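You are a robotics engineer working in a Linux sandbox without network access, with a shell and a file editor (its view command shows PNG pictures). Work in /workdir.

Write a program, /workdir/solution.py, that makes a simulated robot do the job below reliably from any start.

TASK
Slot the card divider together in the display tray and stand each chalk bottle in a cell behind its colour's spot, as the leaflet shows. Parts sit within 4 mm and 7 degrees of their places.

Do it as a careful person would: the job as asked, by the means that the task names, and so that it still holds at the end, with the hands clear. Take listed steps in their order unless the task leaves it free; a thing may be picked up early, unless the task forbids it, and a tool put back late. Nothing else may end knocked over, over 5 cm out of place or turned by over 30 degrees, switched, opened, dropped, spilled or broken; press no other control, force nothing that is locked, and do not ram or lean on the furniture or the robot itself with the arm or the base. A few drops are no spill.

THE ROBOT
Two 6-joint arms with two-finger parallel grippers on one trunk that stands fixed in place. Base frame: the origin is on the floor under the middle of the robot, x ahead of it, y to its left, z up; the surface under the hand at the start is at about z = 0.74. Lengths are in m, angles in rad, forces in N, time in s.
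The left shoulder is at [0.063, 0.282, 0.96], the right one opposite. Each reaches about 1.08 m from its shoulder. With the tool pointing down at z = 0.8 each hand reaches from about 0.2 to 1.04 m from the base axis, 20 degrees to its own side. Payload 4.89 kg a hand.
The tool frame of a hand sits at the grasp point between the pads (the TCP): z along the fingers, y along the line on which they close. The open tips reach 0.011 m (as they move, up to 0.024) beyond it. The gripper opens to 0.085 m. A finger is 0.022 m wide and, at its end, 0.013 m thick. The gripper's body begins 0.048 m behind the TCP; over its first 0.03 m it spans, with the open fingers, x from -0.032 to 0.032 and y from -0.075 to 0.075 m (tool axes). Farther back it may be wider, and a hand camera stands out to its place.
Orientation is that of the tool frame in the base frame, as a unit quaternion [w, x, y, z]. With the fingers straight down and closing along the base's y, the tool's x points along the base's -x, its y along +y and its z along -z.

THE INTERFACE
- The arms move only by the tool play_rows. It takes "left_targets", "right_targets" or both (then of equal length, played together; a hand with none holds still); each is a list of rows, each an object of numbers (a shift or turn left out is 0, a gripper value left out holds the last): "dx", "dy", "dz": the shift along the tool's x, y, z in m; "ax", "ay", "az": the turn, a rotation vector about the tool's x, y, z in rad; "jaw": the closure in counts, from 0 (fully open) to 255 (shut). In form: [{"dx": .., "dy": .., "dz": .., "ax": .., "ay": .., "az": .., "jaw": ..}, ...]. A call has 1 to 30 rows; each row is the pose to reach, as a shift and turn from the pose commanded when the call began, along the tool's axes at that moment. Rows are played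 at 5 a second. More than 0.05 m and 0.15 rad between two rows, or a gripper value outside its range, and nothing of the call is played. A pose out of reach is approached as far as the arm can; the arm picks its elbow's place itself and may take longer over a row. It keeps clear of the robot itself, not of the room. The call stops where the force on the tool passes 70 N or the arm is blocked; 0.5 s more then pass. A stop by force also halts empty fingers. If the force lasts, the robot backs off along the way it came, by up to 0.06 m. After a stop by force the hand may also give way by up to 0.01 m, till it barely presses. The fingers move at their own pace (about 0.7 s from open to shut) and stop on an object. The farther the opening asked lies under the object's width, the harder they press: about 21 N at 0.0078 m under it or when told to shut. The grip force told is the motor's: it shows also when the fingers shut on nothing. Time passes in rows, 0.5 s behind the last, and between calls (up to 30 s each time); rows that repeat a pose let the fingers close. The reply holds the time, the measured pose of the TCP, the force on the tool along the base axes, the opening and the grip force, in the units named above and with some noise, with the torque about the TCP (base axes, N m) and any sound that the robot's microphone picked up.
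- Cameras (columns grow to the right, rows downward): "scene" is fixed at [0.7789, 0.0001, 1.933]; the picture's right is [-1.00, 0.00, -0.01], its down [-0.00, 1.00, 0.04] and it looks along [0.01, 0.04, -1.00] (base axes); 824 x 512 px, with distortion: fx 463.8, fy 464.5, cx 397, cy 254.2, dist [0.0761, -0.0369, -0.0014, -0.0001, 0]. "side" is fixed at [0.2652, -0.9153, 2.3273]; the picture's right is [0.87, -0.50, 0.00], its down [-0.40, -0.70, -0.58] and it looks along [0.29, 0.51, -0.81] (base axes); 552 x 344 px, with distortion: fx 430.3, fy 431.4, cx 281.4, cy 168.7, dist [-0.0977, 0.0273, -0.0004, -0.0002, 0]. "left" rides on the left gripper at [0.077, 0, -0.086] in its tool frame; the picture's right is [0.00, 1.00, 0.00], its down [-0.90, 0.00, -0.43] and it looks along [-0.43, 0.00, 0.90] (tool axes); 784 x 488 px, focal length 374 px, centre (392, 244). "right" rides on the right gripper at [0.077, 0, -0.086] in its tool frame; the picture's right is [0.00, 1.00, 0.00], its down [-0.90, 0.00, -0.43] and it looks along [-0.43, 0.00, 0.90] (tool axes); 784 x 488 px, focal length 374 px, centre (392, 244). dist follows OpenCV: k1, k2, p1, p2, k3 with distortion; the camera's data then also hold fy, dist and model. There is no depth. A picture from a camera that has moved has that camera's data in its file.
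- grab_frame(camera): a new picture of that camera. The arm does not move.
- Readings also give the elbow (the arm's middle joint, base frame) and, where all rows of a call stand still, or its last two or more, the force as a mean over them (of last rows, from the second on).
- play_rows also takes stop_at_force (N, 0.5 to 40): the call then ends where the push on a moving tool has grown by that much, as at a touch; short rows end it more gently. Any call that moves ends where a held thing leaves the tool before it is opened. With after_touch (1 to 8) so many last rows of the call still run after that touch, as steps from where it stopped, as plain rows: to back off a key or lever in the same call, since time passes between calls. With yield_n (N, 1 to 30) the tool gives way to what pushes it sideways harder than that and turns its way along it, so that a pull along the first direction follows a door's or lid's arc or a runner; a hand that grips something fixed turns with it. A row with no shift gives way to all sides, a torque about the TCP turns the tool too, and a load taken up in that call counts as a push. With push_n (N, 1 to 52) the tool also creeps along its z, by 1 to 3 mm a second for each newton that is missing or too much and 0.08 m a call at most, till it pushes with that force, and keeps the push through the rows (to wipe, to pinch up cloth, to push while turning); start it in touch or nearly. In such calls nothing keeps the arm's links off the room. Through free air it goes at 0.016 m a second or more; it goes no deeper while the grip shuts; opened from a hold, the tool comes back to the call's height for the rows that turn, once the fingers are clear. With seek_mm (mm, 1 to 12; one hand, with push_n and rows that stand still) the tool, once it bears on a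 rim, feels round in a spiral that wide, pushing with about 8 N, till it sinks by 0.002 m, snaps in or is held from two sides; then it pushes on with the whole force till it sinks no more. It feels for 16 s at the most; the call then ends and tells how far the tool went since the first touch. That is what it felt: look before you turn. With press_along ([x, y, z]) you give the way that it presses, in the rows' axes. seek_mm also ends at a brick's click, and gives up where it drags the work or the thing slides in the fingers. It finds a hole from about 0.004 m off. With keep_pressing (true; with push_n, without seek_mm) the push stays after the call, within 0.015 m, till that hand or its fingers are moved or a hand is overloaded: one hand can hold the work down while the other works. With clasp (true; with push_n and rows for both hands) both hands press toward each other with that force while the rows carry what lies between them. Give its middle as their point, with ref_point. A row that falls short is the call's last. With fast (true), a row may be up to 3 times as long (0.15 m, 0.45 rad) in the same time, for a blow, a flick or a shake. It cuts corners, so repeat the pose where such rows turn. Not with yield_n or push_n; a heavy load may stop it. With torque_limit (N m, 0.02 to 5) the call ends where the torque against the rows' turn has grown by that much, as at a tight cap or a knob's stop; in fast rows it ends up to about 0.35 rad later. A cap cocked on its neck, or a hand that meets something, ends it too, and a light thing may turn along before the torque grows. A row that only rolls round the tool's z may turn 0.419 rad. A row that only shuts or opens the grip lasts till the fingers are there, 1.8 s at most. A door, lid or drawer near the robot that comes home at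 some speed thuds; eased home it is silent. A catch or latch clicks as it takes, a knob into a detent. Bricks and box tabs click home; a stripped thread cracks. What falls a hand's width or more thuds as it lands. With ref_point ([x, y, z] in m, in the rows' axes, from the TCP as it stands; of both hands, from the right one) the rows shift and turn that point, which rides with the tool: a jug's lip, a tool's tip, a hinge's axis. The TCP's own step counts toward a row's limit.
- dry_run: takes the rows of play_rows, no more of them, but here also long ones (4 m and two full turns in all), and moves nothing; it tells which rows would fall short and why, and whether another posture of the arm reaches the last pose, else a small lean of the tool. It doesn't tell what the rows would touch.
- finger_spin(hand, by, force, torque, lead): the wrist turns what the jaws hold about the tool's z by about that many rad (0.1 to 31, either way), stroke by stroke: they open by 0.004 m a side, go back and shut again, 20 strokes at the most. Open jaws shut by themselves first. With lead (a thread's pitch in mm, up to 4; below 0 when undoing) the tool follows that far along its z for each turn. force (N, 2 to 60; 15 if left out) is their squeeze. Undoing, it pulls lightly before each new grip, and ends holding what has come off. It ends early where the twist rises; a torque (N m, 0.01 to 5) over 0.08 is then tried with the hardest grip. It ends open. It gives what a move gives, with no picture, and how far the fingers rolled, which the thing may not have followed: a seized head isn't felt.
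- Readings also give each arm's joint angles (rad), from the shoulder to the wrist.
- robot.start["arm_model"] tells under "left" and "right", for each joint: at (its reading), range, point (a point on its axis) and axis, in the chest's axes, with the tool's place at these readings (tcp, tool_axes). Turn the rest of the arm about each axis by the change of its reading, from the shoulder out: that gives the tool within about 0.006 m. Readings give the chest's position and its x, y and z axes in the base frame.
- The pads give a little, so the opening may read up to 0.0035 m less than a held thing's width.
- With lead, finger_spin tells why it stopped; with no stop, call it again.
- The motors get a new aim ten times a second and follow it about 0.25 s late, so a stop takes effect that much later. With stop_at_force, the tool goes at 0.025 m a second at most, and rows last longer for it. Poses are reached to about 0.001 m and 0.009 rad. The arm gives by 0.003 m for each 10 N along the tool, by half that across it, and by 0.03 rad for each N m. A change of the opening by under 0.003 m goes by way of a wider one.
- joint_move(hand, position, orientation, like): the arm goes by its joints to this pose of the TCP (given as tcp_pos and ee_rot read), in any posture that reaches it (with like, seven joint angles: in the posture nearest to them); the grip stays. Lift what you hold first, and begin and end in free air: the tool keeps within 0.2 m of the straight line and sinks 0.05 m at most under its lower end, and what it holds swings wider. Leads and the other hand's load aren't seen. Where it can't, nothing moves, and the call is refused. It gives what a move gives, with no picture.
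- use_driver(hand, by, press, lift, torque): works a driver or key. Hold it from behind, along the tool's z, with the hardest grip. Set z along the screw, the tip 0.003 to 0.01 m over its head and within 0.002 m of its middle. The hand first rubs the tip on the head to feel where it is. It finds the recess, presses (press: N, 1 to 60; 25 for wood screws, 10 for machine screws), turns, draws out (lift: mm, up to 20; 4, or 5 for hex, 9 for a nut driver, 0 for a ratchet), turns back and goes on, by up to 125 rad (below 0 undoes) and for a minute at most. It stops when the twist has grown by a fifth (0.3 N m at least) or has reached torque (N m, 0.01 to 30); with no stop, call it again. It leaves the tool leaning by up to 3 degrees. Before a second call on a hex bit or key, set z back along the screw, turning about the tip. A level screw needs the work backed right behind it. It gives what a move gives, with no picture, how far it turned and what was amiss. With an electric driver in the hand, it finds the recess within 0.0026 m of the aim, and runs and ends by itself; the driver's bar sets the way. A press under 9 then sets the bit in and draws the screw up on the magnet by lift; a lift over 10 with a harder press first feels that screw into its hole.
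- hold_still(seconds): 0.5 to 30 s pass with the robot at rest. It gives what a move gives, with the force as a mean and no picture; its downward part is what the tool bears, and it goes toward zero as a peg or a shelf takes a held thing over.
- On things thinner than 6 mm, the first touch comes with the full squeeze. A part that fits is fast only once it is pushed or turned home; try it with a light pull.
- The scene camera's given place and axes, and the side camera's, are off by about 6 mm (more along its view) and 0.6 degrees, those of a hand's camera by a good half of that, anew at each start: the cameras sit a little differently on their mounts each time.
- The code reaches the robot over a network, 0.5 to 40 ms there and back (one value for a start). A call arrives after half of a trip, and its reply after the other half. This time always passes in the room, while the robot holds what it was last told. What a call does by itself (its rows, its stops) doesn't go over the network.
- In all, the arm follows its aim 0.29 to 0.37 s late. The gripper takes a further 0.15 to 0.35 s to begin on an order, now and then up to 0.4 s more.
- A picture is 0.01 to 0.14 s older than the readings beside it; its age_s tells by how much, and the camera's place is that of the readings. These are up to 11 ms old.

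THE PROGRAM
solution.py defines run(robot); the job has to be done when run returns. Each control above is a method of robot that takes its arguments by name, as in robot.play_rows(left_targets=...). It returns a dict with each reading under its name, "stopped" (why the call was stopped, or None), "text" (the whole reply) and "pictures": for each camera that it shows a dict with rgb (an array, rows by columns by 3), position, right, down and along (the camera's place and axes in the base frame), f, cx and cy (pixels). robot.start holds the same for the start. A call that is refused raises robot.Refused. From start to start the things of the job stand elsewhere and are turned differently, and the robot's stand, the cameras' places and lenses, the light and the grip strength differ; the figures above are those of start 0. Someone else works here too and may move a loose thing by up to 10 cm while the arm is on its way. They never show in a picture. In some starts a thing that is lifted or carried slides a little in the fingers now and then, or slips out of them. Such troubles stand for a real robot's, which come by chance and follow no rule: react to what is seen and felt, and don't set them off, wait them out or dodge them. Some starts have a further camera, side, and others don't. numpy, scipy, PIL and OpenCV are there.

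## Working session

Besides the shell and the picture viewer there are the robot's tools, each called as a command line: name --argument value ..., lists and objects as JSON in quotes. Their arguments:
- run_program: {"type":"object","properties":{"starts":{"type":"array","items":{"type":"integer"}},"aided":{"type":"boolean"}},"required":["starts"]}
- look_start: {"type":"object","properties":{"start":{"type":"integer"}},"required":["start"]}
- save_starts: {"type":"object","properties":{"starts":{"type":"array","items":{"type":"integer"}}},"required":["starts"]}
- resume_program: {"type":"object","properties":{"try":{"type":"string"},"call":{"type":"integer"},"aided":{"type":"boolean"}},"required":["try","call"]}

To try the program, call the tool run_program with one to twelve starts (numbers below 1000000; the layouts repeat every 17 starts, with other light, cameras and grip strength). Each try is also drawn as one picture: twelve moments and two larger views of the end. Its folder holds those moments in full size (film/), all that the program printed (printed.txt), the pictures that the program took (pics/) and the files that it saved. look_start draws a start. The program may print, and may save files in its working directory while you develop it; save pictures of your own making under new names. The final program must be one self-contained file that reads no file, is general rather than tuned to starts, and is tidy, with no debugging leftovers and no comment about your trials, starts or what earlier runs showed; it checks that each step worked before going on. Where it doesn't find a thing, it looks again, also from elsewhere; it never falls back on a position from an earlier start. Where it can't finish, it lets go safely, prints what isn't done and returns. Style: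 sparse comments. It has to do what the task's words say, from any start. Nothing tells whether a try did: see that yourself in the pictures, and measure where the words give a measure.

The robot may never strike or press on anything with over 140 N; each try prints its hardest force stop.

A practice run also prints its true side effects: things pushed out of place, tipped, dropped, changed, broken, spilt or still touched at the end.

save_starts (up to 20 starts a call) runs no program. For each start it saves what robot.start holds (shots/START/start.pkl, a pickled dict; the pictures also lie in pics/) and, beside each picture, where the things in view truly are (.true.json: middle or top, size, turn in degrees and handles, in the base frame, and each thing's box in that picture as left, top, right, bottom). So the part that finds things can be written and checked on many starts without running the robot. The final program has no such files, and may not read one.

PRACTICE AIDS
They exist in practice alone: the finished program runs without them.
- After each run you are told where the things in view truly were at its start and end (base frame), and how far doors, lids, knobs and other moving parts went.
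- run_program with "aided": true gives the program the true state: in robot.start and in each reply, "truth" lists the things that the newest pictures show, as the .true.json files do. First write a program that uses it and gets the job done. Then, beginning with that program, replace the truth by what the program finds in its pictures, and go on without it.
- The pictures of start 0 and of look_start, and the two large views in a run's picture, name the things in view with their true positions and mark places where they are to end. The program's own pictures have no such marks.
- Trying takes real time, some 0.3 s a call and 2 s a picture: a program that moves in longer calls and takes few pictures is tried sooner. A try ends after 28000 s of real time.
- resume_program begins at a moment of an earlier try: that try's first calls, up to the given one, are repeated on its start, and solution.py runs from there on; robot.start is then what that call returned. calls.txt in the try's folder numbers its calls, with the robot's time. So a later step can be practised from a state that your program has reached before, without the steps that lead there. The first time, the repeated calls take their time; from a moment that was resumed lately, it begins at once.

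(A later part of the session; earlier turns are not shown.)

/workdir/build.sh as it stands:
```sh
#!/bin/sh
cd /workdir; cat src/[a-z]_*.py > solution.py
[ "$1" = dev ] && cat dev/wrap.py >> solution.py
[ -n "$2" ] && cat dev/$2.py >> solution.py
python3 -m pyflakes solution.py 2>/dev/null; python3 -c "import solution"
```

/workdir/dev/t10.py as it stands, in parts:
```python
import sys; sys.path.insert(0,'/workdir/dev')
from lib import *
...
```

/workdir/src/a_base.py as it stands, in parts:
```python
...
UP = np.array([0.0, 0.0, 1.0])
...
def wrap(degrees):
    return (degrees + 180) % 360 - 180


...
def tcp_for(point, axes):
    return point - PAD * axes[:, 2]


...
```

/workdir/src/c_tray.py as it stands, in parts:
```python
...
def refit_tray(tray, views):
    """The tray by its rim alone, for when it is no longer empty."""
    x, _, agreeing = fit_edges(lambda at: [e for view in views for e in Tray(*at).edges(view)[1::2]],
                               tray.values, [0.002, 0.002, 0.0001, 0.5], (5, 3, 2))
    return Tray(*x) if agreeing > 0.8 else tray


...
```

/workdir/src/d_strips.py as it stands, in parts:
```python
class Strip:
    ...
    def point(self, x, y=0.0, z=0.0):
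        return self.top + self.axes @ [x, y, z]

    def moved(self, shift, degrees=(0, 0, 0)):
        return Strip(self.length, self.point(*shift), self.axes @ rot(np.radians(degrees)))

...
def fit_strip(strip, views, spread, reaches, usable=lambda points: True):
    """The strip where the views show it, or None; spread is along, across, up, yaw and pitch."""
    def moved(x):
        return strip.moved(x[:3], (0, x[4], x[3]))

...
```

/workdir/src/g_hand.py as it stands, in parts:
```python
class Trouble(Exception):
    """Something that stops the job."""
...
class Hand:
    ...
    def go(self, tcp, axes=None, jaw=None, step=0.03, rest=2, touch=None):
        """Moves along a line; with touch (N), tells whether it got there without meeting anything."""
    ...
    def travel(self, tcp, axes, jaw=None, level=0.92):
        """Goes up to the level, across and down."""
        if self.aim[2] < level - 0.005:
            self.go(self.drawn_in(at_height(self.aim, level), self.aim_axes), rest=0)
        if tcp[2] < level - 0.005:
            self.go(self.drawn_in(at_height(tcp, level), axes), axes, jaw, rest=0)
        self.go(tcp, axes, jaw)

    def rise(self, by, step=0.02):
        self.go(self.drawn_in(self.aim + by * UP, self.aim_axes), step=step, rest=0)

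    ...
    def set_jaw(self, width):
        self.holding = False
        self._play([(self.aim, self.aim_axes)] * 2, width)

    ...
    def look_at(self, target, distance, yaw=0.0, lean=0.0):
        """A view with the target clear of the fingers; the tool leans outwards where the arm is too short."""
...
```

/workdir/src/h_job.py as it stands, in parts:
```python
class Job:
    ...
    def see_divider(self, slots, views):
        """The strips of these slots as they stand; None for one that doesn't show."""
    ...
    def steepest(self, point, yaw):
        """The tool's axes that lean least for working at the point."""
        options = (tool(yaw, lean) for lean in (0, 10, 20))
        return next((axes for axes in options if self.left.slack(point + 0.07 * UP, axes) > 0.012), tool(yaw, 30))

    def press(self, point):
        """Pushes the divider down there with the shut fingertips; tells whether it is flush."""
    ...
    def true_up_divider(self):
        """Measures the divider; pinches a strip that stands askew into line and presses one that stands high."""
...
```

```bash
cd /workdir; sed -n 1,345p src/h_job.py
```

```text
class Job:
    def __init__(self, robot):
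        readings = dict(robot.start)
        self.left, self.right = Hand(robot, "left", readings), Hand(robot, "right", readings)
        self.tray = self.spots = self.block = self.emptied = None
        self.grooves, self.strays, self.slotted, self.divider = [0, 1, 2, 3], [], [], {}
        self.steadying, self.fumbles = False, 0
        self.bottles, self.cells, self.vacated = [], {}, []

    def do(self):
        self.left.park()
        self.measure_tray()
        self.set_long_strip()
        for slot in (1, 0, -1):
            self.set_short_strip(slot)
        self.true_up_divider()
        self.left.park()
        for row in (0, 1):
            self.fill_row(row)
        self.check_cells()

    def undone(self):
        strips = [f"{4 - len(self.slotted)} of the 4 strips"] if len(self.slotted) < 4 else []
        return strips + ([f"{8 - len(self.cells)} of the 8 bottles"] if len(self.cells) < 8 else [])

    def clear_hands(self):
        for hand in (self.left, self.right):
            try:
                if hand.holding and np.linalg.norm(hand.aim - hand.source[0]) > 0.01:
                    hand.put_back()
                elif hand.holding or hand.aim[2] < 0.88:
                    hand.release()
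                hand.park()
            except (Trouble, Lost, hand.robot.Refused):
                print(f"The {hand.side} hand could not be taken clear.")

    def strips(self):
        standing = [self.block.strip(groove) for groove in self.grooves]
        return standing + [self.seat(slot) for slot in self.slotted] + self.strays

    def things(self, but=None):
        """Points on all that is known to be on the table."""
        boxes = [skin(thing.corners()) for thing in self.strips() + [self.block]]
        bottles = [bottle.skin() for bottle in self.bottles + list(self.cells.values()) if bottle is not but]
        return np.concatenate([self.tray.skin()] + boxes + bottles)

    def feel_down(self, hand, tcp, enough, nudges, force=5):
        """Lowers the tool to tcp, and tries beside it (mm) while it meets something more than enough above."""
        for nudge in nudges:
            goal = tcp + self.tray.axes @ [*nudge, 0] / 1000
            if np.any(nudge):
                hand.go(at_height(goal, hand.aim[2] + 0.004), step=0.003, rest=1)
            if hand.go(goal, step=0.004, touch=force) or hand.tcp[2] < tcp[2] + enough:
                return True
        return False

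    # The tray

    def measure_tray(self):
        for target in ((0.8, -0.1), (0.8, 0.08), (0.8, -0.28), (0.95, -0.05), (0.65, -0.05)):
            tray = find_tray(self.right.look_at(np.array([*target, RIM]), 0.34))
            if tray:
                break
        else:
            raise Trouble("the tray was not found")
        groups = []
        for hand in (self.right, self.left):
            views = []
            for extra in (0.0, 0.04):
                poses = ((0, 12, 0.22, 0.08), (0, 12, 0.22, -0.08), (70 * hand.sign, -10, 0.26, 0),
                         (-60 * hand.sign, -10, 0.26, 0), (-115 * hand.sign, -15, 0.26, 0))
                views += [hand.look_at(tray.point(0, aside), distance + extra, yaw, lean)
                          for yaw, lean, distance, aside in poses]
                fitted = calibrate(tray, [views])
                if fitted:
                    break
            else:
                raise Trouble(f"the {hand.side} camera could not be matched to the tray")
            tray = fitted
            groups.append(views)
            hand.park()
        self.tray = calibrate(tray, groups) or tray
        self.right.mount, self.left.mount = (views[0].mount for views in groups)
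        self.spots = read_spots(self.tray, sum(groups, []))
        if not self.spots:
            self.spots = read_spots(self.tray, [self.left.look_at(self.tray.point(-0.055, 0, -0.03), 0.24, 0, 35)])
        if not self.spots:
            raise Trouble("the colour spots could not be read")

    # The divider

    def seat(self, slot):
        """The place of the short strip in a slot (1, 0, -1 from the left), or of the long strip (None)."""
        top = self.tray.point(0, (slot or 0) * PITCH, STRIP_HEIGHT - TRAY_DEPTH)
        return Strip(LONG, top, turn(self.tray.yaw - 90)) if slot is None else Strip(SHORT, top, self.tray.axes)

    def search_block(self):
        for target in ((0.82, 0.3), (0.8, 0.48), (0.9, 0.15), (0.7, 0.2), (0.97, 0.4)):
            view = self.left.look_at(np.array([*target, TABLE]), 0.42)
            self.block = find_block(view, self.grooves, self.strays, self.tray)
            if self.block:
                return
        raise Trouble("the block with the strips was not found")

    def block_unmoved(self, view, leeway):
        before, self.block = self.block, find_block(view, self.grooves, self.strays, self.tray, self.block)
        return self.block and np.abs(self.block.corners() - before.corners()).max() < leeway

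    def strip_grasp(self, point, yaws, seat, leans):
        """The tool's pose for pinching an upright strip there that also suits its seat."""
        def cost(angles):
            axes, later = tool(*angles), tool(seat.yaw, angles[1])
            tcp = tcp_for(point, axes)
            slack = min(self.left.slack(tcp, axes), self.left.slack(tcp + 0.1 * UP, axes),
                        self.left.slack(tcp_for(seat.top + 0.09 * UP, later), later))
            return angles[1] + 3 * abs(angles[2]) + 20000 * max(0.0, 0.011 - slack)

        axes = tool(*min(itertools.product(yaws, leans, (0, -3, 3, -6, 6, -9, 9)), key=cost))
        return tcp_for(point, axes), axes

    def poise(self, tcp, axes):
        self.left.travel(self.left.drawn_in(tcp + 0.06 * UP, axes), axes, 0.032)

    def pinch(self, strip, tcp, seat):
        """Comes down on an upright strip and grips it; gives the tool's pose that would put it in its seat."""
        hand = self.left
        if hand.go(tcp, step=0.006, touch=5):
            yaw, lean, _ = tool_angles(hand.axes)
            offset = (strip.top - hand.tcp) @ hand.axes * [1, 0, 1]
            later = tool(seat.yaw, lean - strip.pitch * np.cos(np.radians(yaw - strip.yaw)))
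            if hand.grip(*CARD_WIDTHS):
                self.fumbles = 0
                return seat.top - later @ offset, later
        hand.set_jaw(0.03)
        hand.rise(0.06)
        return None

    def choices(self, strays):
        """The grooves whose strips can be pinched beside these fallen ones, each with the depth; deepest first."""
        points = np.concatenate([np.zeros((0, 3))] + [skin(stray.corners(), 0.004) for stray in strays])
        axes = tool(self.block.yaw - 90)
        return [(groove, bite) for bite in (STRIP_BITE, 0.006, 0.001, -0.003) for groove in self.grooves
                if hand_room(tcp_for(self.block.strip(groove).point(0, 0, -bite), axes), axes, (0.032, CARD), points) > 0.001]

    def take_strip(self, seat, leans):
        """Grips the next strip in the block."""
        hand = self.left
        for _ in range(6):
            if not self.block:
                self.search_block()
            if not self.choices(self.strays):
                break
            groove, bite = self.choices(self.strays)[0]
            face = hand.look_at(self.block.strip(groove).top, 0.15 if groove else 0.19, self.block.yaw, 5)
            if not self.block_unmoved(face, 0.02):
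                continue
            usual = self.block.strip(groove)
            strip = fit_strip(usual, [face], [0.006, 0.006, 0.001, 2, 1], (26, 14, 8, 4, 3))
            if not strip:
                self.block = None
                continue
            # A strip that leans in its groove is gripped over the groove, so that the fingers right it.
            aside = (strip.top - usual.top) @ usual.axes[:, 1]
            point = strip.point(0, np.clip(aside, -0.0015, 0.0015) - aside, -bite)
            tcp, axes = self.strip_grasp(point, (strip.yaw, strip.yaw + 180), seat, leans)
            self.poise(tcp, axes)
            edge_on = hand.look()
            if not self.block_unmoved(edge_on, 0.006):
                continue
            strip = fit_strip(strip, [face, edge_on], [0.002, 0.002, 0.001, 1, 2], (6, 4, 3)) or strip
            pose = self.pinch(strip, tcp, seat)
            if pose:
                self.grooves.remove(groove)
                self.emptied = strip
                return pose
            if groove:
                self.grooves.sort(key=lambda other: other == groove)
        raise Trouble("no strip could be taken from the block")

    def carry_strip(self, seat, leans, lower):
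        """Takes a strip to its seat and lowers it there; one that slips away or jams is sought and taken anew."""
        left, place = self.left, None
        for _ in range(14):
            if place is None and self.strays and not self.choices(self.strays):
                place = self.strays.pop().middle
            stray = place is not None and self.search_strip(seat, place)
            if stray and seat.length == SHORT and stray.within(seat):
                left.travel(seat.top + 0.1 * UP, self.steepest(seat.top, seat.yaw))
                return
            try:
                pose = self.take_stray(stray, seat, leans) if stray else self.take_strip(seat, leans)
                if pose:
                    tcp, axes = pose
                    left.rise(0.1 if left.aim[2] < 0.9 else 0.01)
                    left.travel(tcp + self.tray.axes @ [0, 0.07, 0.1], axes, level=0.915)
                    left.go(tcp + 0.1 * UP)
                    if lower(tcp):
                        return
                    left.put_back()
                place = None if stray in self.strays else left.tcp
            except Lost as lost:
                place = lost.place
                left.rise(0.04)
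                if not self.steadying:
                    self.right.park()
        raise Trouble("a strip could not be brought to its place")

    def set_long_strip(self):
        left, right, seat = self.left, self.right, self.seat(None)
        nudges = [(0, y) for y in (0, 2, -2, 4, -4, 6, -6)]
        self.carry_strip(seat, (20, 25, 30), lambda tcp: self.feel_down(left, tcp - 0.004 * UP, 0.028, nudges, 4))
        left.source = left.aim, left.aim_axes
        # It can't stand alone, so the right hand holds it until a short strip crosses it.
        axes = tool(self.tray.yaw + 90)
        tcp = tcp_for(seat.point(0.085, 0, -0.01), axes)
        right.travel(tcp + 0.07 * UP, axes, 0.022)
        if not right.go(tcp, step=0.006, touch=5):
            raise Trouble("the long strip is not where it was set down")
        right.settle(tcp, self.tray.axes[:, 0])
        right.set_jaw(0.007)
        left.set_jaw(0.016)
        if not right.grip(*CARD_WIDTHS):
            raise Trouble("the right hand missed the long strip")
        left.rise(0.06)
        self.slotted.append(None)
        self.steadying = True

    def see_divider(self, slots, views):
        """The strips of these slots as they stand; None for one that doesn't show."""
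        def clear_of_hand(points):
            return np.linalg.norm(points - self.right.tcp, axis=1) > 0.04

        for slot in slots:
            self.divider[slot] = fit_strip(self.divider.get(slot) or self.seat(slot), views,
                                           [0.002, 0.003, 0.0005 * len(views) ** 2, 3, 0.5], (16, 8, 4, 3), clear_of_hand)
        return [self.divider[slot] for slot in slots]

    def set_short_strip(self, slot):
        left, right, seat = self.left, self.right, self.seat(slot)
        for yaw, aside in ((0, 0.03), (-25, 0.05), (20, 0.06)):
            long, = self.see_divider([None], [left.look_at(seat.point(0, aside), 0.17, yaw, 5)])
            if long:
                break
        else:
            raise Trouble("the long strip doesn't stand in the tray")
        shift = np.clip((long.point(-slot * PITCH) - seat.top) @ self.tray.axes, -0.002, 0.002)
        seat = seat.moved(shift * [0.5, 1, 0])

        def lower(tcp):
            nudges = [(0, 0), (1.5, 0), (-1.5, 0), (0, 1.5), (0, -1.5), (3, 0), (-3, 0), (4.5, 0), (-4.5, 0)]
            if not self.feel_down(left, tcp + 0.048 * UP, 0.002, nudges):
                return False
            if self.steadying:
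                right.set_jaw(0.006)
            return self.feel_down(left, at_height(left.aim, tcp[2] + 0.028), 0.003, nudges[:7], 7)

        self.carry_strip(seat, (0, 10, 15, 20, 25, 30, 35), lower)
        left.set_jaw(0.012)
        left.rise(0.03)
        if not self.press(seat.top):
            raise Trouble("a short strip would not go down in its slot")
        self.slotted.append(slot)
        if self.steadying:
            self.steadying = False
            right.set_jaw(0.018)
            right.rise(0.06)
            right.park()

    def steepest(self, point, yaw):
        """The tool's axes that lean least for working at the point."""
        options = (tool(yaw, lean) for lean in (0, 10, 20))
        return next((axes for axes in options if self.left.slack(point + 0.07 * UP, axes) > 0.012), tool(yaw, 30))

    def press(self, point):
        """Pushes the divider down there with the shut fingertips; tells whether it is flush."""
        hand = self.left
        hand.set_jaw(0.0)
        tcp = point - tip_reach(0) * hand.aim_axes[:, 2] + 0.011 * abs(hand.aim_axes[2, 0]) * UP
        hand.go(at_height(tcp, hand.aim[2]), rest=0)
        for force in (5, 10, 18):
            hand.go(tcp - 0.006 * UP, step=0.003, touch=force)
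            flush = hand.tcp[2] < tcp[2] + 0.0015
            hand.rise(0.06 if flush else 0.004)
            if flush:
                return True
        return False

    def true_up_divider(self):
        """Measures the divider; pinches a strip that stands askew into line and presses one that stands high."""
        hand, slots, middle = self.left, [None, 1, 0, -1], self.seat(None).top
        for attempt in range(4):
            views = [hand.look_at(middle, 0.22, 10 * attempt, 5), hand.look_at(middle, 0.24, -60, -5)]
            self.tray = refit_tray(self.tray, views)
            strips = self.see_divider(slots, views)
            if not all(strips):
                continue
            faults = []
            for seat, strip in zip(map(self.seat, slots), strips):
                for along in (0.024 - seat.length / 2, seat.length / 2 - 0.024):
                    _, aside, high = (strip.point(along) - seat.point(along)) @ seat.axes
                    if abs(aside) > 0.0028 or high > 0.0025 or abs(wrap(strip.yaw - seat.yaw)) > 4:
                        faults.append((seat, along, high))
            if not faults:
                return
            for seat, along, high in faults:
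                point = seat.point(along, 0, -0.002)
                axes = self.steepest(point, seat.yaw)
                hand.travel(tcp_for(point, axes) + 0.06 * UP, axes, 0.02)
                if hand.go(tcp_for(point, axes), step=0.005, touch=5):
                    hand.set_jaw(0.0)
                    hand.set_jaw(0.012)
                hand.rise(0.04)
                if high > 0.0025:
                    self.press(seat.point(along))
        raise Trouble("the divider doesn't sit true in the tray")

    # Fallen strips

    def search_strip(self, seat, place):
        """The strip that was lost at the place: back in its groove, in its seat, or anywhere around."""
        for usual in (self.emptied, seat):
            if usual.length == seat.length and np.hypot(*(place - usual.top)[:2]) < 0.05:
                yaw = wrap(2 * (usual.yaw - 90)) / 2 if usual is self.emptied else -30 * (seat.length == SHORT)
                views = [self.left.look_at(usual.top, 0.19, yaw, lean) for lean in (0, 25)]
                strip = fit_strip(usual, views, [0.004, 0.004, 0.002, 2, 1], (16, 8, 4, 3))
                if strip and abs(strip.top[2] - usual.top[2]) < 0.004 and strip.within(usual):
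                    return strip

        def pictures(target, distance):
            target = np.array([min(target[0], 0.98), max(target[1], self.right.tcp[1] + 0.17), target[2]])
            sides = (-115, 10), (-60, 20), (0, 25), (0, -15), (20 if self.steadying else 70, 15)
            return [Lines(self.left.look_at(target, distance, yaw, lean)) for yaw, lean in sides]

        block, tray = self.block.foot, self.tray.middle
        for target in (place, (block + tray) / 2, block + 0.1 * flat(self.block.yaw), block - 0.1 * flat(self.block.yaw), tray):
            for guess in guess_loose_strips(seat.length, pictures(at_height(target, 0.77), 0.33), self.strips())[:2]:
                closer = pictures(guess.middle, 0.17 + seat.length / 2)
                likeness, strip = fit_either_way(guess, closer)
                if likeness > 0.55:
                    return levelled(strip, likeness, closer)
        raise Trouble("a strip that slipped away was not found")

    def take_stray(self, stray, seat, leans):
```

```bash
cd /workdir; sed -n 346,670p src/h_job.py; cat dev/wrap.py
```

```text
        """Grips a fallen strip as one in the block is gripped, or moves it so that this can be done, or puts it off."""
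        things = self.things()
        self.fumbles += 1
        if stray.upright and self.fumbles < 3:
            point = stray.point(0, 0, -STRIP_BITE) + 0.6 * at_height(stray.point(0, 0, -STRIP_HEIGHT) - stray.top, 0)
            tcp, axes = self.strip_grasp(point, (stray.yaw, stray.yaw + 180), seat, leans)
            if hand_room(tcp, axes, (0.032, CARD), things) > 0.002 and np.linalg.norm(tcp - self.right.tcp) > 0.12:
                self.poise(tcp, axes)
                return self.pinch(stray, tcp, seat)
        plan = not self.steadying and self.fumbles < 4 and self.plan_lift(stray, things)
        if plan:
            (tcp, axes, widths), (offer, strip, grip) = plan
            if self.lift_stray(tcp, axes, widths):
                deeper = (self.left.source[0] - tcp) @ axes[:, 2]
                self.left.go(offer[0] + deeper * offer[1][:, 2], offer[1])
                return self.hand_over(strip, grip) and self.hand_back(strip, grip, seat, leans)
            return None
        self.fumbles = 0
        if stray.length == SHORT and self.choices(self.strays + [stray]):
            self.strays.append(stray)
        else:
            self.push_stray(stray, things)
        return None

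    def meeting(self):
        return self.tray.middle * [0, 1, 0] + [0.72, 0.2, 0.98]

    def plan_lift(self, stray, things):
        """How the left hand can pick the strip up, and how the right one can then take it from there."""
        options = []
        for cost, tcp, axes, widths in loose_grips(stray.length):
            # Pads that come askew swing the strip into line with them.
            for askew in (0, 15, -15, 28, -28) if widths[1] == CARD else (0,):
                now = stray.axes @ axes @ rot([np.radians(askew), 0, 0])
                place = tcp_for(stray.point(*(tcp + PAD * axes[:, 2])), now)
                room = hand_room(place, now, widths, things) if self.left.reaches(place, now, 0.004) else 0
                if room > 0.002:
                    unease = 0.7 * abs(askew) + 40 * now[2, 2] + 30 * max(0.0, now[1, 2]) - 3000 * min(room, 0.008)
                    options.append((cost + unease, (place, now, widths), (tcp, axes, widths)))
        for _, lift, grip in sorted(options, key=first):
            handover = self.plan_handover(stray.length, *grip)
            if handover:
                return lift, handover
        return None

    def plan_handover(self, length, tcp, axes, widths):
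        """The left hand's pose for offering a strip so gripped, the strip there, and the right hand's grip on it."""
        for corner, corner_axes in corner_grips(length):
            ours, theirs = axes[:, 2], corner_axes[:, 2]
            for yaw, tip in itertools.product((90, 70, 110, 50), (0, 0.3, -0.2)) if abs(ours @ theirs) < 0.72 else ():
                spin = frame(tip * flat(yaw - 90) - UP, flat(yaw)) @ frame(ours + theirs, theirs - ours).T
                strip = Strip(length, self.meeting() - spin @ (tcp + corner) / 2, spin)
                left, right = (strip.point(*tcp), spin @ axes), (strip.point(*corner), spin @ corner_axes)
                if self.left.reaches(*left, 0.03) and self.right.reaches(*right, 0.03):
                    points = np.concatenate([skin(left[0] + part @ left[1].T, 0.012) for part in hand_boxes(*widths)])
                    if hand_room(*right, (0.03, CARD), points) > 0.006:
                        return left, strip, (corner, corner_axes)
                    break
        return None

    def lift_stray(self, tcp, axes, widths):
        hand, (opening, width) = self.left, widths
        hand.travel(tcp - 0.05 * axes[:, 2], axes, opening, 0.95)
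        # Across its width, a strip is only caught if the fingertips bear on what it lies on.
        if not hand.go(tcp + (0.013 if width > CARD else 0) * axes[:, 2], step=0.003, touch=3) and width == CARD:
            hand.back_off(0.002)
        if hand.grip(*(CARD_WIDTHS if width == CARD else (width - 0.006, width + 0.004))):
            self.fumbles = 0
            hand.rise(CARRY - hand.aim[2])
            return True
        hand.set_jaw(opening)
        hand.back_off(0.05)
        return False

    def hand_over(self, strip, grip):
        """The right hand takes the offered strip by a corner."""
        left, right = self.left, self.right
        pictures = [Lines(right.look_at(self.meeting(), 0.27, yaw, lean)) for yaw, lean in ((30, 30), (70, 45), (105, 25))]
        likeness, seen = fit_loose_strip(strip, pictures, (8, 4, 1.5))
        for guess in (seen, strip) if likeness > 0.4 else (strip, seen):
            tcp, axes = guess.point(*grip[0]), guess.axes @ grip[1]
            right.go(tcp - 0.1 * axes[:, 2], axes, 0.03, rest=0)
            right.go(tcp - 0.04 * axes[:, 2])
            if right.go(tcp, step=0.005, touch=4) and right.grip(*CARD_WIDTHS):
                left.release()
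                left.back_off(0.09)
                left.park()
                return True
            right.set_jaw(0.03)
            right.back_off(0.09)
        right.park()
        left.put_back()
        return False

    def hand_back(self, strip, grip, seat, leans):
        """The right hand holds the strip upright by its corner, and the left one pinches it."""
        left, right = self.left, self.right
        upright = Strip(strip.length, self.meeting(), turn(75 - heading(grip[1][:, 2])))
        for _ in range(4):
            right.go(upright.point(*grip[0]), upright.axes @ grip[1])
            axes = right.axes @ grip[1].T
            strip = Strip(strip.length, right.tcp - axes @ grip[0], axes)
            pictures = [Lines(left.look_at(strip.middle, 0.27, yaw, lean)) for yaw, lean in ((-30, 40), (-60, 35))]
            likeness, strip = fit_loose_strip(strip, pictures, (10, 4, 1.5), (1, 0, 1, 0, 1, 0))
            if likeness > 0.4:
                grip = (right.tcp - strip.top) @ strip.axes, strip.axes.T @ right.axes
            if likeness > 0.4 and abs(strip.pitch) < 3:
                yaw = strip.yaw + 180 * (strip.axes[1, 0] > 0)
                tcp, axes = self.strip_grasp(strip.point(0, 0, -STRIP_BITE), [yaw], seat, leans)
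                self.poise(tcp, axes)
                pose = self.pinch(strip, tcp, seat)
                if pose:
                    right.release()
                    right.back_off(0.07)
                    right.park()
                    return pose
        left.park()
        right.put_back()
        raise Lost(right.tcp)

    def plan_pushes(self, stray, things):
        """Ways to shove the strip by an edge towards the open table, as that edge's middle and the shift; best first."""
        body, options = skin(stray.corners(), 0.012), []
        solid, footprint = cKDTree(things), cKDTree(things[:, :2])
        edges = [stray.point(side * stray.length / 2, 0, -STRIP_HEIGHT / 2) for side in (1, -1)]
        for edge, way in itertools.product(edges + [stray.top, stray.point(0, 0, -STRIP_HEIGHT)], (0.05, 0.08, 0.12, 0.17)):
            shift = way * flat(heading(stray.middle - edge))
            gaps = [solid.query(body + s * shift + 0.008 * UP)[0].min() for s in np.linspace(0, 1, 9)]
            if min(gaps) > min(0.005, gaps[0] - 0.002) and np.all(np.abs((body + shift)[:, :2] - (0.81, 0.2)) < (0.24, 0.42)):
                room = np.minimum(footprint.query((body + shift)[:, :2])[0], 0.03)
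                far = max(0.0, stray.middle[0] + shift[0] - 0.88)
                options.append((0.1 * way + 0.3 * far - room.min() - room.mean(), edge, shift))
        return [option[1:] for option in sorted(options, key=first)]

    def push_stray(self, stray, things):
        hand, around = self.left, np.concatenate([things, skin(stray.corners())])
        for edge, shift in [] if self.steadying else self.plan_pushes(stray, things):
            start = edge - 0.02 * unit(shift)
            outwards = np.cross(flat(hand.bearing(start)), UP)
            for level, lean, spin in itertools.product((0, JIG_PLATE, BLOCK[2]), (0, 15, 30), (0, 180, 90, 270)):
                axes = rot(np.radians(lean) * outwards) @ tool(heading(shift) + spin)
                tcp = at_height(start, TABLE + level + 0.003 + 0.013 * np.sin(np.radians(lean))) - tip_reach(0) * axes[:, 2]
                path = [tcp + s * (shift + 0.008 * unit(shift)) for s in np.linspace(0, 1, 9)]
                if (TABLE + level < edge[2] and hand_room(tcp, axes, (0.0,), around) > 0.002
                        and all(hand.reaches(p, axes, 0.004) and hand_room(p, axes, (0.0,), things) > 0.002 for p in path)):
                    hand.travel(hand.drawn_in(tcp + 0.06 * UP, axes), axes, 0.0)
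                    hovering = hand.go(tcp - 0.0045 * UP, step=0.003, touch=3)
                    hand.slide(path[-1] - tcp, None if hovering and level == BLOCK[2] else 2)
                    hand.rise(0.05)
                    return
        raise Trouble("a fallen strip lies where it can't be picked up")

    # The bottles

    def survey_bottles(self, wide=False):
        targets = [(0.72, -0.22), (0.72, -0.48), (0.93, -0.48), (0.93, -0.22)]
        if wide:
            targets += [(0.85, 0.0), (0.62, -0.05), (0.6, -0.35), (0.75, -0.68), (1.02, -0.35)]
        views = [self.right.look_at(np.array([x, y, TABLE + 0.07]), 0.38, 0, 30 * max(0.0, x - 0.72)) for x, y in targets]
        self.bottles = [bottle for paint in COLOURS for bottle in find_bottles(views, paint, self.tray)]

    def cap_grasp(self, bottle, foot):
        """The tool's axes for taking the bottle by its cap and for standing it on foot."""
        things = self.things(bottle)
        plans = [(lean, self.right.best_turn(bottle.point(CAP_BITE), lean, 0.048, things, 0.14),
                  self.right.best_turn(foot + CAP_BITE * UP, lean, 0.038, things, 0.12))
                 for lean in (0, 10, 15, 20, 25, 30, 35, 40)]
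        _, taking, setting = min(plans, key=lambda plan: plan[0] + plan[1][0] + plan[2][0])
        return taking[1], setting[1]

    def take_bottle(self, bottle, foot):
        """Grips the bottle if it is still about there; gives the tool's pose that would stand it on foot."""
        hand = self.right
        for _ in range(3):
            axes, later = self.cap_grasp(bottle, foot)
            hand.travel(hand.drawn_in(tcp_for(bottle.point(CAP_BITE), axes) + 0.06 * UP, axes), axes, 0.085, 0.93)
            if self.tray.covers(bottle.foot):
                break
            view = hand.look()
            seen = refit_bottle(bottle, [view])
            if min(seen.shares([view]), default=0) < 0.85:
                return None
            moved, bottle.foot = np.linalg.norm(seen.foot - bottle.foot), seen.foot
            if moved < 0.01:
                break
        tcp = tcp_for(bottle.point(CAP_BITE), axes)
        hand.go(tcp + 0.045 * UP, jaw=0.04 if self.tray.covers(bottle.foot) else 0.048)
        if hand.go(tcp, step=0.006, touch=4):
            offset = (bottle.foot - hand.tcp) @ hand.axes * [1, 0, 1]
            if hand.grip(0.022, 0.031):
                return foot - later @ offset, later
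        hand.set_jaw(0.044)
        return None

    def cell_floor(self, row, column):
        """The middle of a cell between the walls and the strips as they stand."""
        middle = self.tray.cell(row, column)
        for slot in (None, 2 - column, 1 - column):
            if slot in self.divider:
                strip, seat = self.divider[slot], self.seat(slot)
                along, across = (middle - seat.top) @ seat.axes[:, 0], seat.axes[:, 1]
                middle = middle + 0.4 * ((strip.point(along) - seat.point(along)) @ across) * across
        return middle

    def inspect_cell(self, cell, views):
        """Notes the bottle that stands in the cell, if any; tells whether it stands in the middle."""
        middle = self.tray.cell(*cell)
        self.cells.pop(cell, None)
        bottle = bottle_in_cell(Bottle(self.spots[cell[1]], middle), views)
        if bottle and np.linalg.norm(bottle.foot - middle) < 0.012:
            self.cells[cell] = bottle
        return cell in self.cells and np.linalg.norm(bottle.foot - middle) < 0.0028

    def stand_in_cell(self, bottle, cell):
        """One try at it, from the table or from elsewhere in the cell; tells whether it stands in the middle."""
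        hand, foot = self.right, self.cell_floor(*cell)
        try:
            pose = self.take_bottle(bottle, foot)
            if not pose:
                self.bottles = []
                return False
            tcp, axes = pose
            if bottle in self.bottles:
                hand.rise(CARRY - hand.aim[2], 0.025)
                hand.go(hand.drawn_in(at_height(tcp, CARRY), axes), axes)
                hand.go(tcp + 0.1 * UP)
            else:
                hand.go(tcp + 0.005 * UP, axes, step=0.002)
            nudges = [(0, 0)] + [r * flat(yaw)[:2] for r in (2.5, 5) for yaw in (0, 180, 90, 270)]
            if not self.feel_down(hand, tcp - 0.005 * UP, 0.035, nudges, 4):
                hand.put_back()
                return False
            hand.release()
            hand.rise(0.04)
            hand.go(hand.drawn_in(tcp + 0.075 * UP, axes), jaw=0.06)
            if bottle in self.bottles:
                self.bottles.remove(bottle)
                self.vacated.append(bottle.foot)
            if self.inspect_cell(cell, [hand.look()]) or cell in self.cells:
                return np.linalg.norm(self.cells[cell].foot - self.tray.cell(*cell)) < 0.0028
        except Lost:
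            self.vacated.append(at_height(bottle.foot, TABLE))
        self.bottles = []
        return self.inspect_cell(cell, [hand.look_at(foot + 0.1 * UP, 0.18)])

    def fill_row(self, row):
        """Standing bottles go first, which leaves more room for righting a fallen one."""
        todo, surveys = [(row, column) for column in range(4)], 0
        for _ in range(24):
            options = [(cell, self.cells[cell]) for cell in todo if cell in self.cells]
            options = options or [(cell, b) for cell in todo for b in self.bottles if b.paint == self.spots[cell[1]]]
            if options:
                cell, bottle = min(options, key=lambda o: (not o[1].standing, o[1].foot[0]))
                surveys = 0
                if not bottle.standing:
                    self.right_bottle(bottle)
                elif self.stand_in_cell(bottle, cell):
                    todo.remove(cell)
            elif surveys < 3:
                self.survey_bottles(wide=surveys > 0)
                surveys += 1
            else:
                raise Trouble(f"no {self.spots[todo[0][1]]} bottle was found")
            if not todo:
                return
        raise Trouble("a bottle could not be brought to its cell")

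    def right_bottle(self, bottle):
        """Stands a fallen bottle up on a free place, or first lays it there so that the arm can."""
        hand = self.right
        self.bottles.remove(bottle)
        views = [hand.look_at(bottle.point(0.055), 0.24, hand.bearing(bottle.foot) + swing) for swing in (0, -30)]
        bottle = refit_bottle(bottle, views)
        if min(bottle.shares(views), default=0) < 0.7:
            self.bottles = []
            return
        point, yaw, things = bottle.point(BODY_BITE), heading(bottle.axis), self.things()
        plans = []
        for tilt, side, roll in itertools.product((55, 50, 45, 40, 20, 0, -15), (1, -1), range(-30, 31, 10)):
            axes = rot(np.radians(roll) * bottle.axis) @ tool(yaw + 90 - 90 * side, -side * tilt)
            cost = hand.strain(point, axes, 0.064, things, 0.1) + 0.4 * abs(roll) + (55 - tilt) / 3 + 25 * (tilt < 40)
            plans.append((cost, tilt, side, axes))
        cost, tilt, side, axes = min(plans, key=lambda plan: plan[0])
        if cost > 120:
            raise Trouble(f"a fallen {bottle.paint} bottle is out of reach")
        upright, lean = tilt >= 40, side * (90 - tilt) if tilt >= 40 else -side * tilt
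        places = []
        for place in self.vacated + [at_height(point, TABLE)]:
            goal = place + (BODY_BITE if upright else BODY) * UP
            strain, later = hand.best_turn(goal, lean, 0.064, things, 0.1,
                                           range(-150, 151, 15) if upright else [-45 - 90 * side])
            crowd = min([np.linalg.norm(place - b.point(0.05)) for b in self.bottles + list(self.cells.values())] + [0.16])
            places.append((strain + 1000 * (0.16 - crowd) + 200 * np.linalg.norm(place[:2] - (0.74, -0.36)), goal, later))
        _, goal, later = min(places, key=lambda option: option[0])
        tcp = tcp_for(point, axes)
        hand.travel(hand.drawn_in(tcp + 0.08 * UP, axes), axes, 0.064, 0.96)
        try:
            if hand.go(tcp, step=0.005, touch=4) and hand.grip(0.038, 0.05):
                hand.travel(tcp_for(goal, later) + 0.03 * UP, later, level=0.95)
                hand.go(tcp_for(goal, later) - 0.008 * UP, step=0.003, touch=3)
            hand.set_jaw(0.066)
            hand.go(hand.aim - 0.05 * hand.aim_axes[:, 2] + 0.02 * UP, step=0.015, rest=0)
        except Lost:
            pass
        self.bottles = []

    def check_cells(self):
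        hand = self.right
        for column in range(4):
            target = (self.tray.cell(0, column) + self.tray.cell(1, column)) / 2 + 0.1 * UP
            view = hand.look_at(target, 0.17, 0, -10)
            for cell in ((0, column), (1, column)):
                if not self.inspect_cell(cell, [view]):
                    if not any(cell in self.cells and self.stand_in_cell(self.cells[cell], cell) for _ in range(2)):
                        raise Trouble(f"a {self.spots[column]} bottle doesn't stand in the middle of its cell")


def run(robot):
    job = Job(robot)
    try:
        job.do()
        print("The divider is built and all bottles stand in their cells.")
    except (Trouble, Lost, robot.Refused) as trouble:
        print(f"Not finished: {trouble}. Still to place: {' and '.join(job.undone()) or 'nothing'}.")
    job.clear_hands()


# ---- development wrapper: logs only ----
_run = run


def run(robot):
    import sys, pickle, traceback, inspect, time
    from scipy.optimize import linear_sum_assignment as lsa
    out = sys.stdout
    sys.stdout = open("log.txt", "w", buffering=1)
    np.set_printoptions(suppress=True, precision=4, linewidth=200)
    S = dict(n=0, r=dict(robot.start), held={}, known=[dict(t) for t in robot.start.get("truth", [])], events=[], hands={})

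    def where():
        return "/".join(f.function for f in inspect.stack(0)[::-1] if f.function in vars(Job) and f.function != "do" or f.function in ("lower",))

    def event(*a):
        print(*a)
        S["events"].append(" ".join(map(str, a))[:150])

    def nearest(names, p):
        c = [t for t in S["r"].get("truth", []) if any(n in t["name"] for n in names)]
        return min(c, key=lambda t: np.linalg.norm(np.array(t["centre"]) - p)) if c else None

    def watch(r):
        S["r"].update(r)
        clock = S["r"]["clock"]
        extra = [l for l in r.get("text", "").split("\n") if l and not l.startswith(("left", "right", "chest", "clock", "stopped"))]
        if extra and "clock" in r:
            print("TEXT", clock, extra)
        if r.get("stopped"):
            print("STOP", clock, where(), r["stopped"][:50], "L", r["left_tcp_pos"], "R", r["right_tcp_pos"])
        if "truth" not in r:
            return
        for side, h in S["hands"].items():
            if h.holding and "clock" in r:
                p = np.array(r[side + "_tcp_pos"]); R = Rotation.from_quat(np.roll(r[side + "_ee_rot"], -1)).as_matrix()
                H = S["held"].get(side)
                t = nearest([H["name"]] if H else ["strip", "bottle"], p + (R @ H["rel"] if H else -0.03 * UP))
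                if not t:
                    continue
                rel = R.T @ (np.array(t["centre"]) - p)
                if not H:
                    S["held"][side] = dict(name=t["name"], rel=rel, t=clock, z=p[2]); print("grip", clock, t["name"], r[side + "_grip_width"], r[side + "_gripper_force"], np.round(tool_angles(R)), np.round(rel * 1000, 1))
                elif np.linalg.norm(rel - H["rel"]) > 0.0018:
                    print("SLID", clock, "after %.1f s dz %.3f" % (clock - H["t"], p[2] - H["z"]), t["name"], np.round(R @ (rel - H["rel"]) * 1000, 1), t["centre"], t["yaw"], t["tilt"], t["foot_top_z"], r[side + "_grip_width"])
                    H["rel"] = rel
            elif not h.holding:
                S["held"].pop(side, None)
        for name in {t["name"] for t in r["truth"]}:
            A = [t for t in r["truth"] if t["name"] == name]; B = [k for k in S["known"] if k["name"] == name]
            D = np.array([[np.linalg.norm(np.array(k["centre"]) - t["centre"]) ** 0.5 for k in B] for t in A]).reshape(len(A), len(B))
            ii, jj = lsa(D)
            for i, j in zip(ii, jj):
                if D[i, j] ** 2 > 0.005:
                    if not any(H["name"] == name for H in S["held"].values()):
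                        print("MOVED", clock, where(), name, B[j]["centre"], A[i]["centre"], B[j]["yaw"], A[i]["yaw"], A[i]["tilt"], "R", S["r"]["right_tcp_pos"], "L", S["r"]["left_tcp_pos"])
                    B[j].update(A[i])
            S["known"].extend(dict(A[i]) for i in range(len(A)) if i not in ii)

    class Proxy:
        Refused, state = robot.Refused, S
        start = {k: v for k, v in robot.start.items() if k != "truth"}

        def __getattr__(self, name):
            def call(**kw):
                S["calls"] = S.get("calls", 0) + 1
                r = inject(robot, name, kw, where(), S) if "inject" in globals() else None
                r = r or getattr(robot, name)(**kw)
                watch(r)
                S["last"] = r
                return {k: v for k, v in r.items() if k != "truth"}
            return call

    look, init, play, grip = Hand.look, Hand.__init__, Hand._play, Hand.grip

    def logged_look(self):
        view = look(self)
        r = S["last"]; pic = dict(r["pictures"][self.side]); pic["png"] = cv2.imencode(".png", pic.pop("rgb"))[1]; S["n"] += 1
        pickle.dump(dict(pic=pic, truth=r.get("truth"), p=self.tcp, R=self.axes, side=self.side, w=self.width, mount=self.mount, call=S["calls"]),
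                    open("%03d_%s_%s.pkl" % (S["n"], self.side, where().split("/")[-1]), "wb"))
        return view

    def logged_init(self, *a):
        init(self, *a); S["hands"][self.side] = self

    def logged_play(self, poses, jaw=None, touch=None, push=None):
        try:
            ok = play(self, poses, jaw, touch, push)
        except Lost:
            event("LOST", S["r"]["clock"], "call", S["calls"], where(), self.tcp)
            raise
        S.setdefault("errs", []).append(self.tcp - poses[-1][0] if ok else np.zeros(3))
        return ok

    def logged_grip(self, *a):
        ok = grip(self, *a)
        print("call", S["calls"], where(), "grip", ok, self.width)
        watch({k: v for k, v in S["r"].items() if k not in ("text", "stopped")})
        return ok

    feel = Job.feel_down

    def logged_feel(self, hand, tcp, enough, nudges, force=5):
        n = S["calls"]
        t = nearest(["strip", "bottle"], hand.tcp - 0.03 * UP)
        print("call", n, "feel", where(), "aim", tcp, "thing", t and (t["centre"], t["yaw"], t["tilt"], t["foot_top_z"]), "tcp", hand.tcp)
        ok = feel(self, hand, tcp, enough, nudges, force)
        print("   felt", ok, "calls", S["calls"] - n, "above %.4f" % (hand.tcp[2] - tcp[2]), S["r"][hand.side + "_force"])
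        if S["calls"] - n > 2:
            event("NUDGED", where(), S["calls"] - n, ok)
        return ok

    inspect_, see_ = Job.inspect_cell, Job.see_divider

    def logged_inspect(self, cell, views):
        ok = inspect_(self, cell, views)
        m = self.tray.cell(*cell); t = nearest(["bottle"], m + 0.055 * UP); b = self.cells.get(cell)
        print("CELL", cell, ok, "seen", b and np.round((b.foot - m)[:2] * 1000, 1), "true", t and (np.round((t["centre"] - m)[:2] * 1000, 1), t["tilt"]), where())
        if not ok and b:
            event("OFFCELL", cell, b and np.round((b.foot - m)[:2] * 1000, 1))
        return ok

    def logged_see(self, slots, views):
        strips = see_(self, slots, views)
        for slot, q in zip(slots, strips):
            seat = self.seat(slot); t = nearest(["long" if slot is None else "short"], seat.top)
            print("STRIP", slot, q and np.round(np.r_[(q.top - seat.top) * 1000, q.yaw, q.pitch], 1), "true", t and (np.round((t["centre"] - seat.top + 0.035 * UP) * 1000, 1), t["yaw"], t["tilt"]))
        return strips

    right_ = Job.right_bottle

    def logged_right(self, bottle):
        print("RIGHTING call", S["calls"], bottle.paint, bottle.point(0.055), round(heading(bottle.axis)))
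        right_(self, bottle)
        print("RIGHTED", [(t["centre"], t["tilt"]) for t in S["known"] if bottle.paint in t["name"]])

    Job.right_bottle = logged_right

    def show(v):
        if isinstance(v, Strip):
            return "Strip(%d mid %s yaw %.0f pitch %.0f tilt %.0f)" % (v.length * 1000, np.round(v.middle, 4), v.yaw, v.pitch, np.degrees(np.arccos(np.clip(v.axes[2, 2], -1, 1))))
        if isinstance(v, np.ndarray):
            return "R%s" % np.round(tool_angles(v)) if v.shape == (3, 3) else str(np.round(v, 4)) if v.size < 8 else "array"
        return "(" + ", ".join(map(show, v)) + ")" if isinstance(v, (tuple, list)) else str(v)

    def traced(name):
        f = getattr(Job, name)

        def g(self, *a):
            print(">>", name, "call", S["calls"], show(a)[:300])
            v = f(self, *a)
            print("<<", name, "call", S["calls"], show(v)[:400], [(t["name"][:5], t["centre"], t["yaw"], t["tilt"]) for t in S["r"].get("truth", []) if "strip" in t["name"]])
            S["steps"] = S.get("steps", []) + [name.split("_")[-1 if name[0] == "h" else 0] + ("" if v is not None and v is not False or name[:2] == "pu" else "!")]
            return v
        setattr(Job, name, g)

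    for name in ("search_strip", "plan_lift", "lift_stray", "hand_over", "hand_back", "push_stray"):
        traced(name)
    Job.inspect_cell, Job.see_divider = logged_inspect, logged_see
    Hand.look, Hand.__init__, Hand._play, Hand.grip, Job.feel_down = logged_look, logged_init, logged_play, logged_grip, logged_feel
    t0 = time.process_time()
    try:
        _run(Proxy())
    except Exception:
        traceback.print_exc(file=sys.stdout)
    E = np.array(S.get("errs", [[0, 0, 0]])) * 1000
    print("aim errors", E.std(0), np.percentile(np.abs(E), 98, axis=0), "cpu %.0f" % (time.process_time() - t0), "clock", S["r"]["clock"], "calls", S.get("calls"), "pics", S["n"])
    lines = open("log.txt").read().split("\n")
    sys.stdout = out
    print("\n".join(S["events"][:8] + [" ".join(S.get("steps", []))] + [l[:200] for l in lines if l.startswith(("Not ", "The ", "Trace")) or "Error" in l]))
```

```bash
cd /workdir; cat > /tmp/e1.py <<'EOF'
import sys; sys.path.insert(0,'/workdir/dev'); from sub import sub
s=open('/workdir/src/h_job.py').read()
a=s.index('    def true_up_divider(self):'); b=s.index('    # Fallen strips')
new='''    def true_up_divider(self):
        """Measures the divider; pinches a strip that stands askew into line and presses one that stands high."""
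        hand, slots, middle, felt_flush = self.left, [None, 1, 0, -1], self.seat(None).top, []
        for attempt, leeway in enumerate((0.0028, 0.0028, 0.0032, 0.0036)):
            views = [hand.look_at(middle, 0.22, yaw + 10 * attempt, lean) for yaw, lean in ((0, 5), (-60, -5), (-130, 5))]
            self.tray = refit_tray(self.tray, views)
            if not all(self.see_divider(slots, views)):
                continue
            faults = []
            for slot, end in itertools.product(slots, (1, -1)):
                seat, strip = self.seat(slot), self.divider[slot]
                along = end * (seat.length / 2 - 0.024)
                _, aside, up = (strip.point(along) - seat.point(along)) @ seat.axes
                high = up > 0.0025 and (slot, end) not in felt_flush
                if high or abs(aside) > leeway or abs(wrap(strip.yaw - seat.yaw)) > 4:
                    faults.append((slot, end, seat.moved((along, 0, 0)), high))
            if not faults:
                return
            for slot, end, spot, high in faults:
                axes = self.steepest(spot.top, spot.yaw)
                tcp = tcp_for(spot.point(0, 0, -0.002), axes)
                hand.travel(tcp + 0.06 * UP, axes, 0.02)
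                if hand.go(tcp, step=0.005, touch=5):
                    hand.set_jaw(0.0)
                    hand.set_jaw(0.012)
                hand.rise(0.04)
                if high and self.press(spot.top):
                    felt_flush.append((slot, end))
        raise Trouble("the divider doesn't sit true in the tray")

'''
open('/workdir/src/h_job.py','w').write(s[:a]+new+s[b:])
sub('src/h_job.py','''        for slot in slots:
            self.divider[slot] = fit_strip(self.divider.get(slot) or self.seat(slot), views,
                                           [0.002, 0.003, 0.0005 * len(views) ** 2, 3, 0.5], (16, 8, 4, 3), clear_of_hand)
''','''        spread = [0.002, 0.003, 0.002 if len(views) > 1 else 0.0005, 3, 0.5]
        for slot in slots:
            guess = self.divider.get(slot) or self.seat(slot)
            self.divider[slot] = fit_strip(guess, views, spread, (16, 8, 4, 3), clear_of_hand)
''')
EOF
python3 /tmp/e1.py && ./build.sh dev; cat dev/drop_bottles.py
```

```text
# ---- practice: no divider, each bottle is dropped once ----
def _do(self):
    self.left.park()
    self.measure_tray()
    for row in (0, 1):
        self.fill_row(row)
Job.do = _do
_rng = None


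def inject(robot, name, kw, where, S):
    global _rng
    _rng = _rng or np.random.default_rng(int(1e4 * sum(np.abs(robot.start["left_force"]) * [1, 7, 31])))
    h = S["hands"].get("right")
    if name != "play_rows" or not h or not h.holding or not where.endswith("stand_in_cell"):
        return None
    if S.get("src") is not h.source:
        S["src"], S["nth"] = h.source, 0
        S["when"] = (0 if _rng.random() < 0.6 else 1) if not S.get("dropped") and S.get("drops", 0) < 5 and not abs(h.source[0][2] - 0.865) < 0.003 else -1
        S["dropped"] = S["when"] >= 0
    else:
        S["nth"] += 1
    if S["nth"] != S["when"]:
        return None
    rows = kw["right_targets"]
    k = _rng.integers(1, max(2, len(rows) - 3 - 2 * (S["when"] == 1)))
    S["drops"] = S.get("drops", 0) + 1
    r = robot.play_rows(right_targets=[dict(q, jaw=150.0) if i >= k else q for i, q in enumerate(rows[:k + 4])])
    print("DROP", S["when"], k, len(rows), r["right_tcp_pos"])
    return dict(r, stopped="it left the tool")
```

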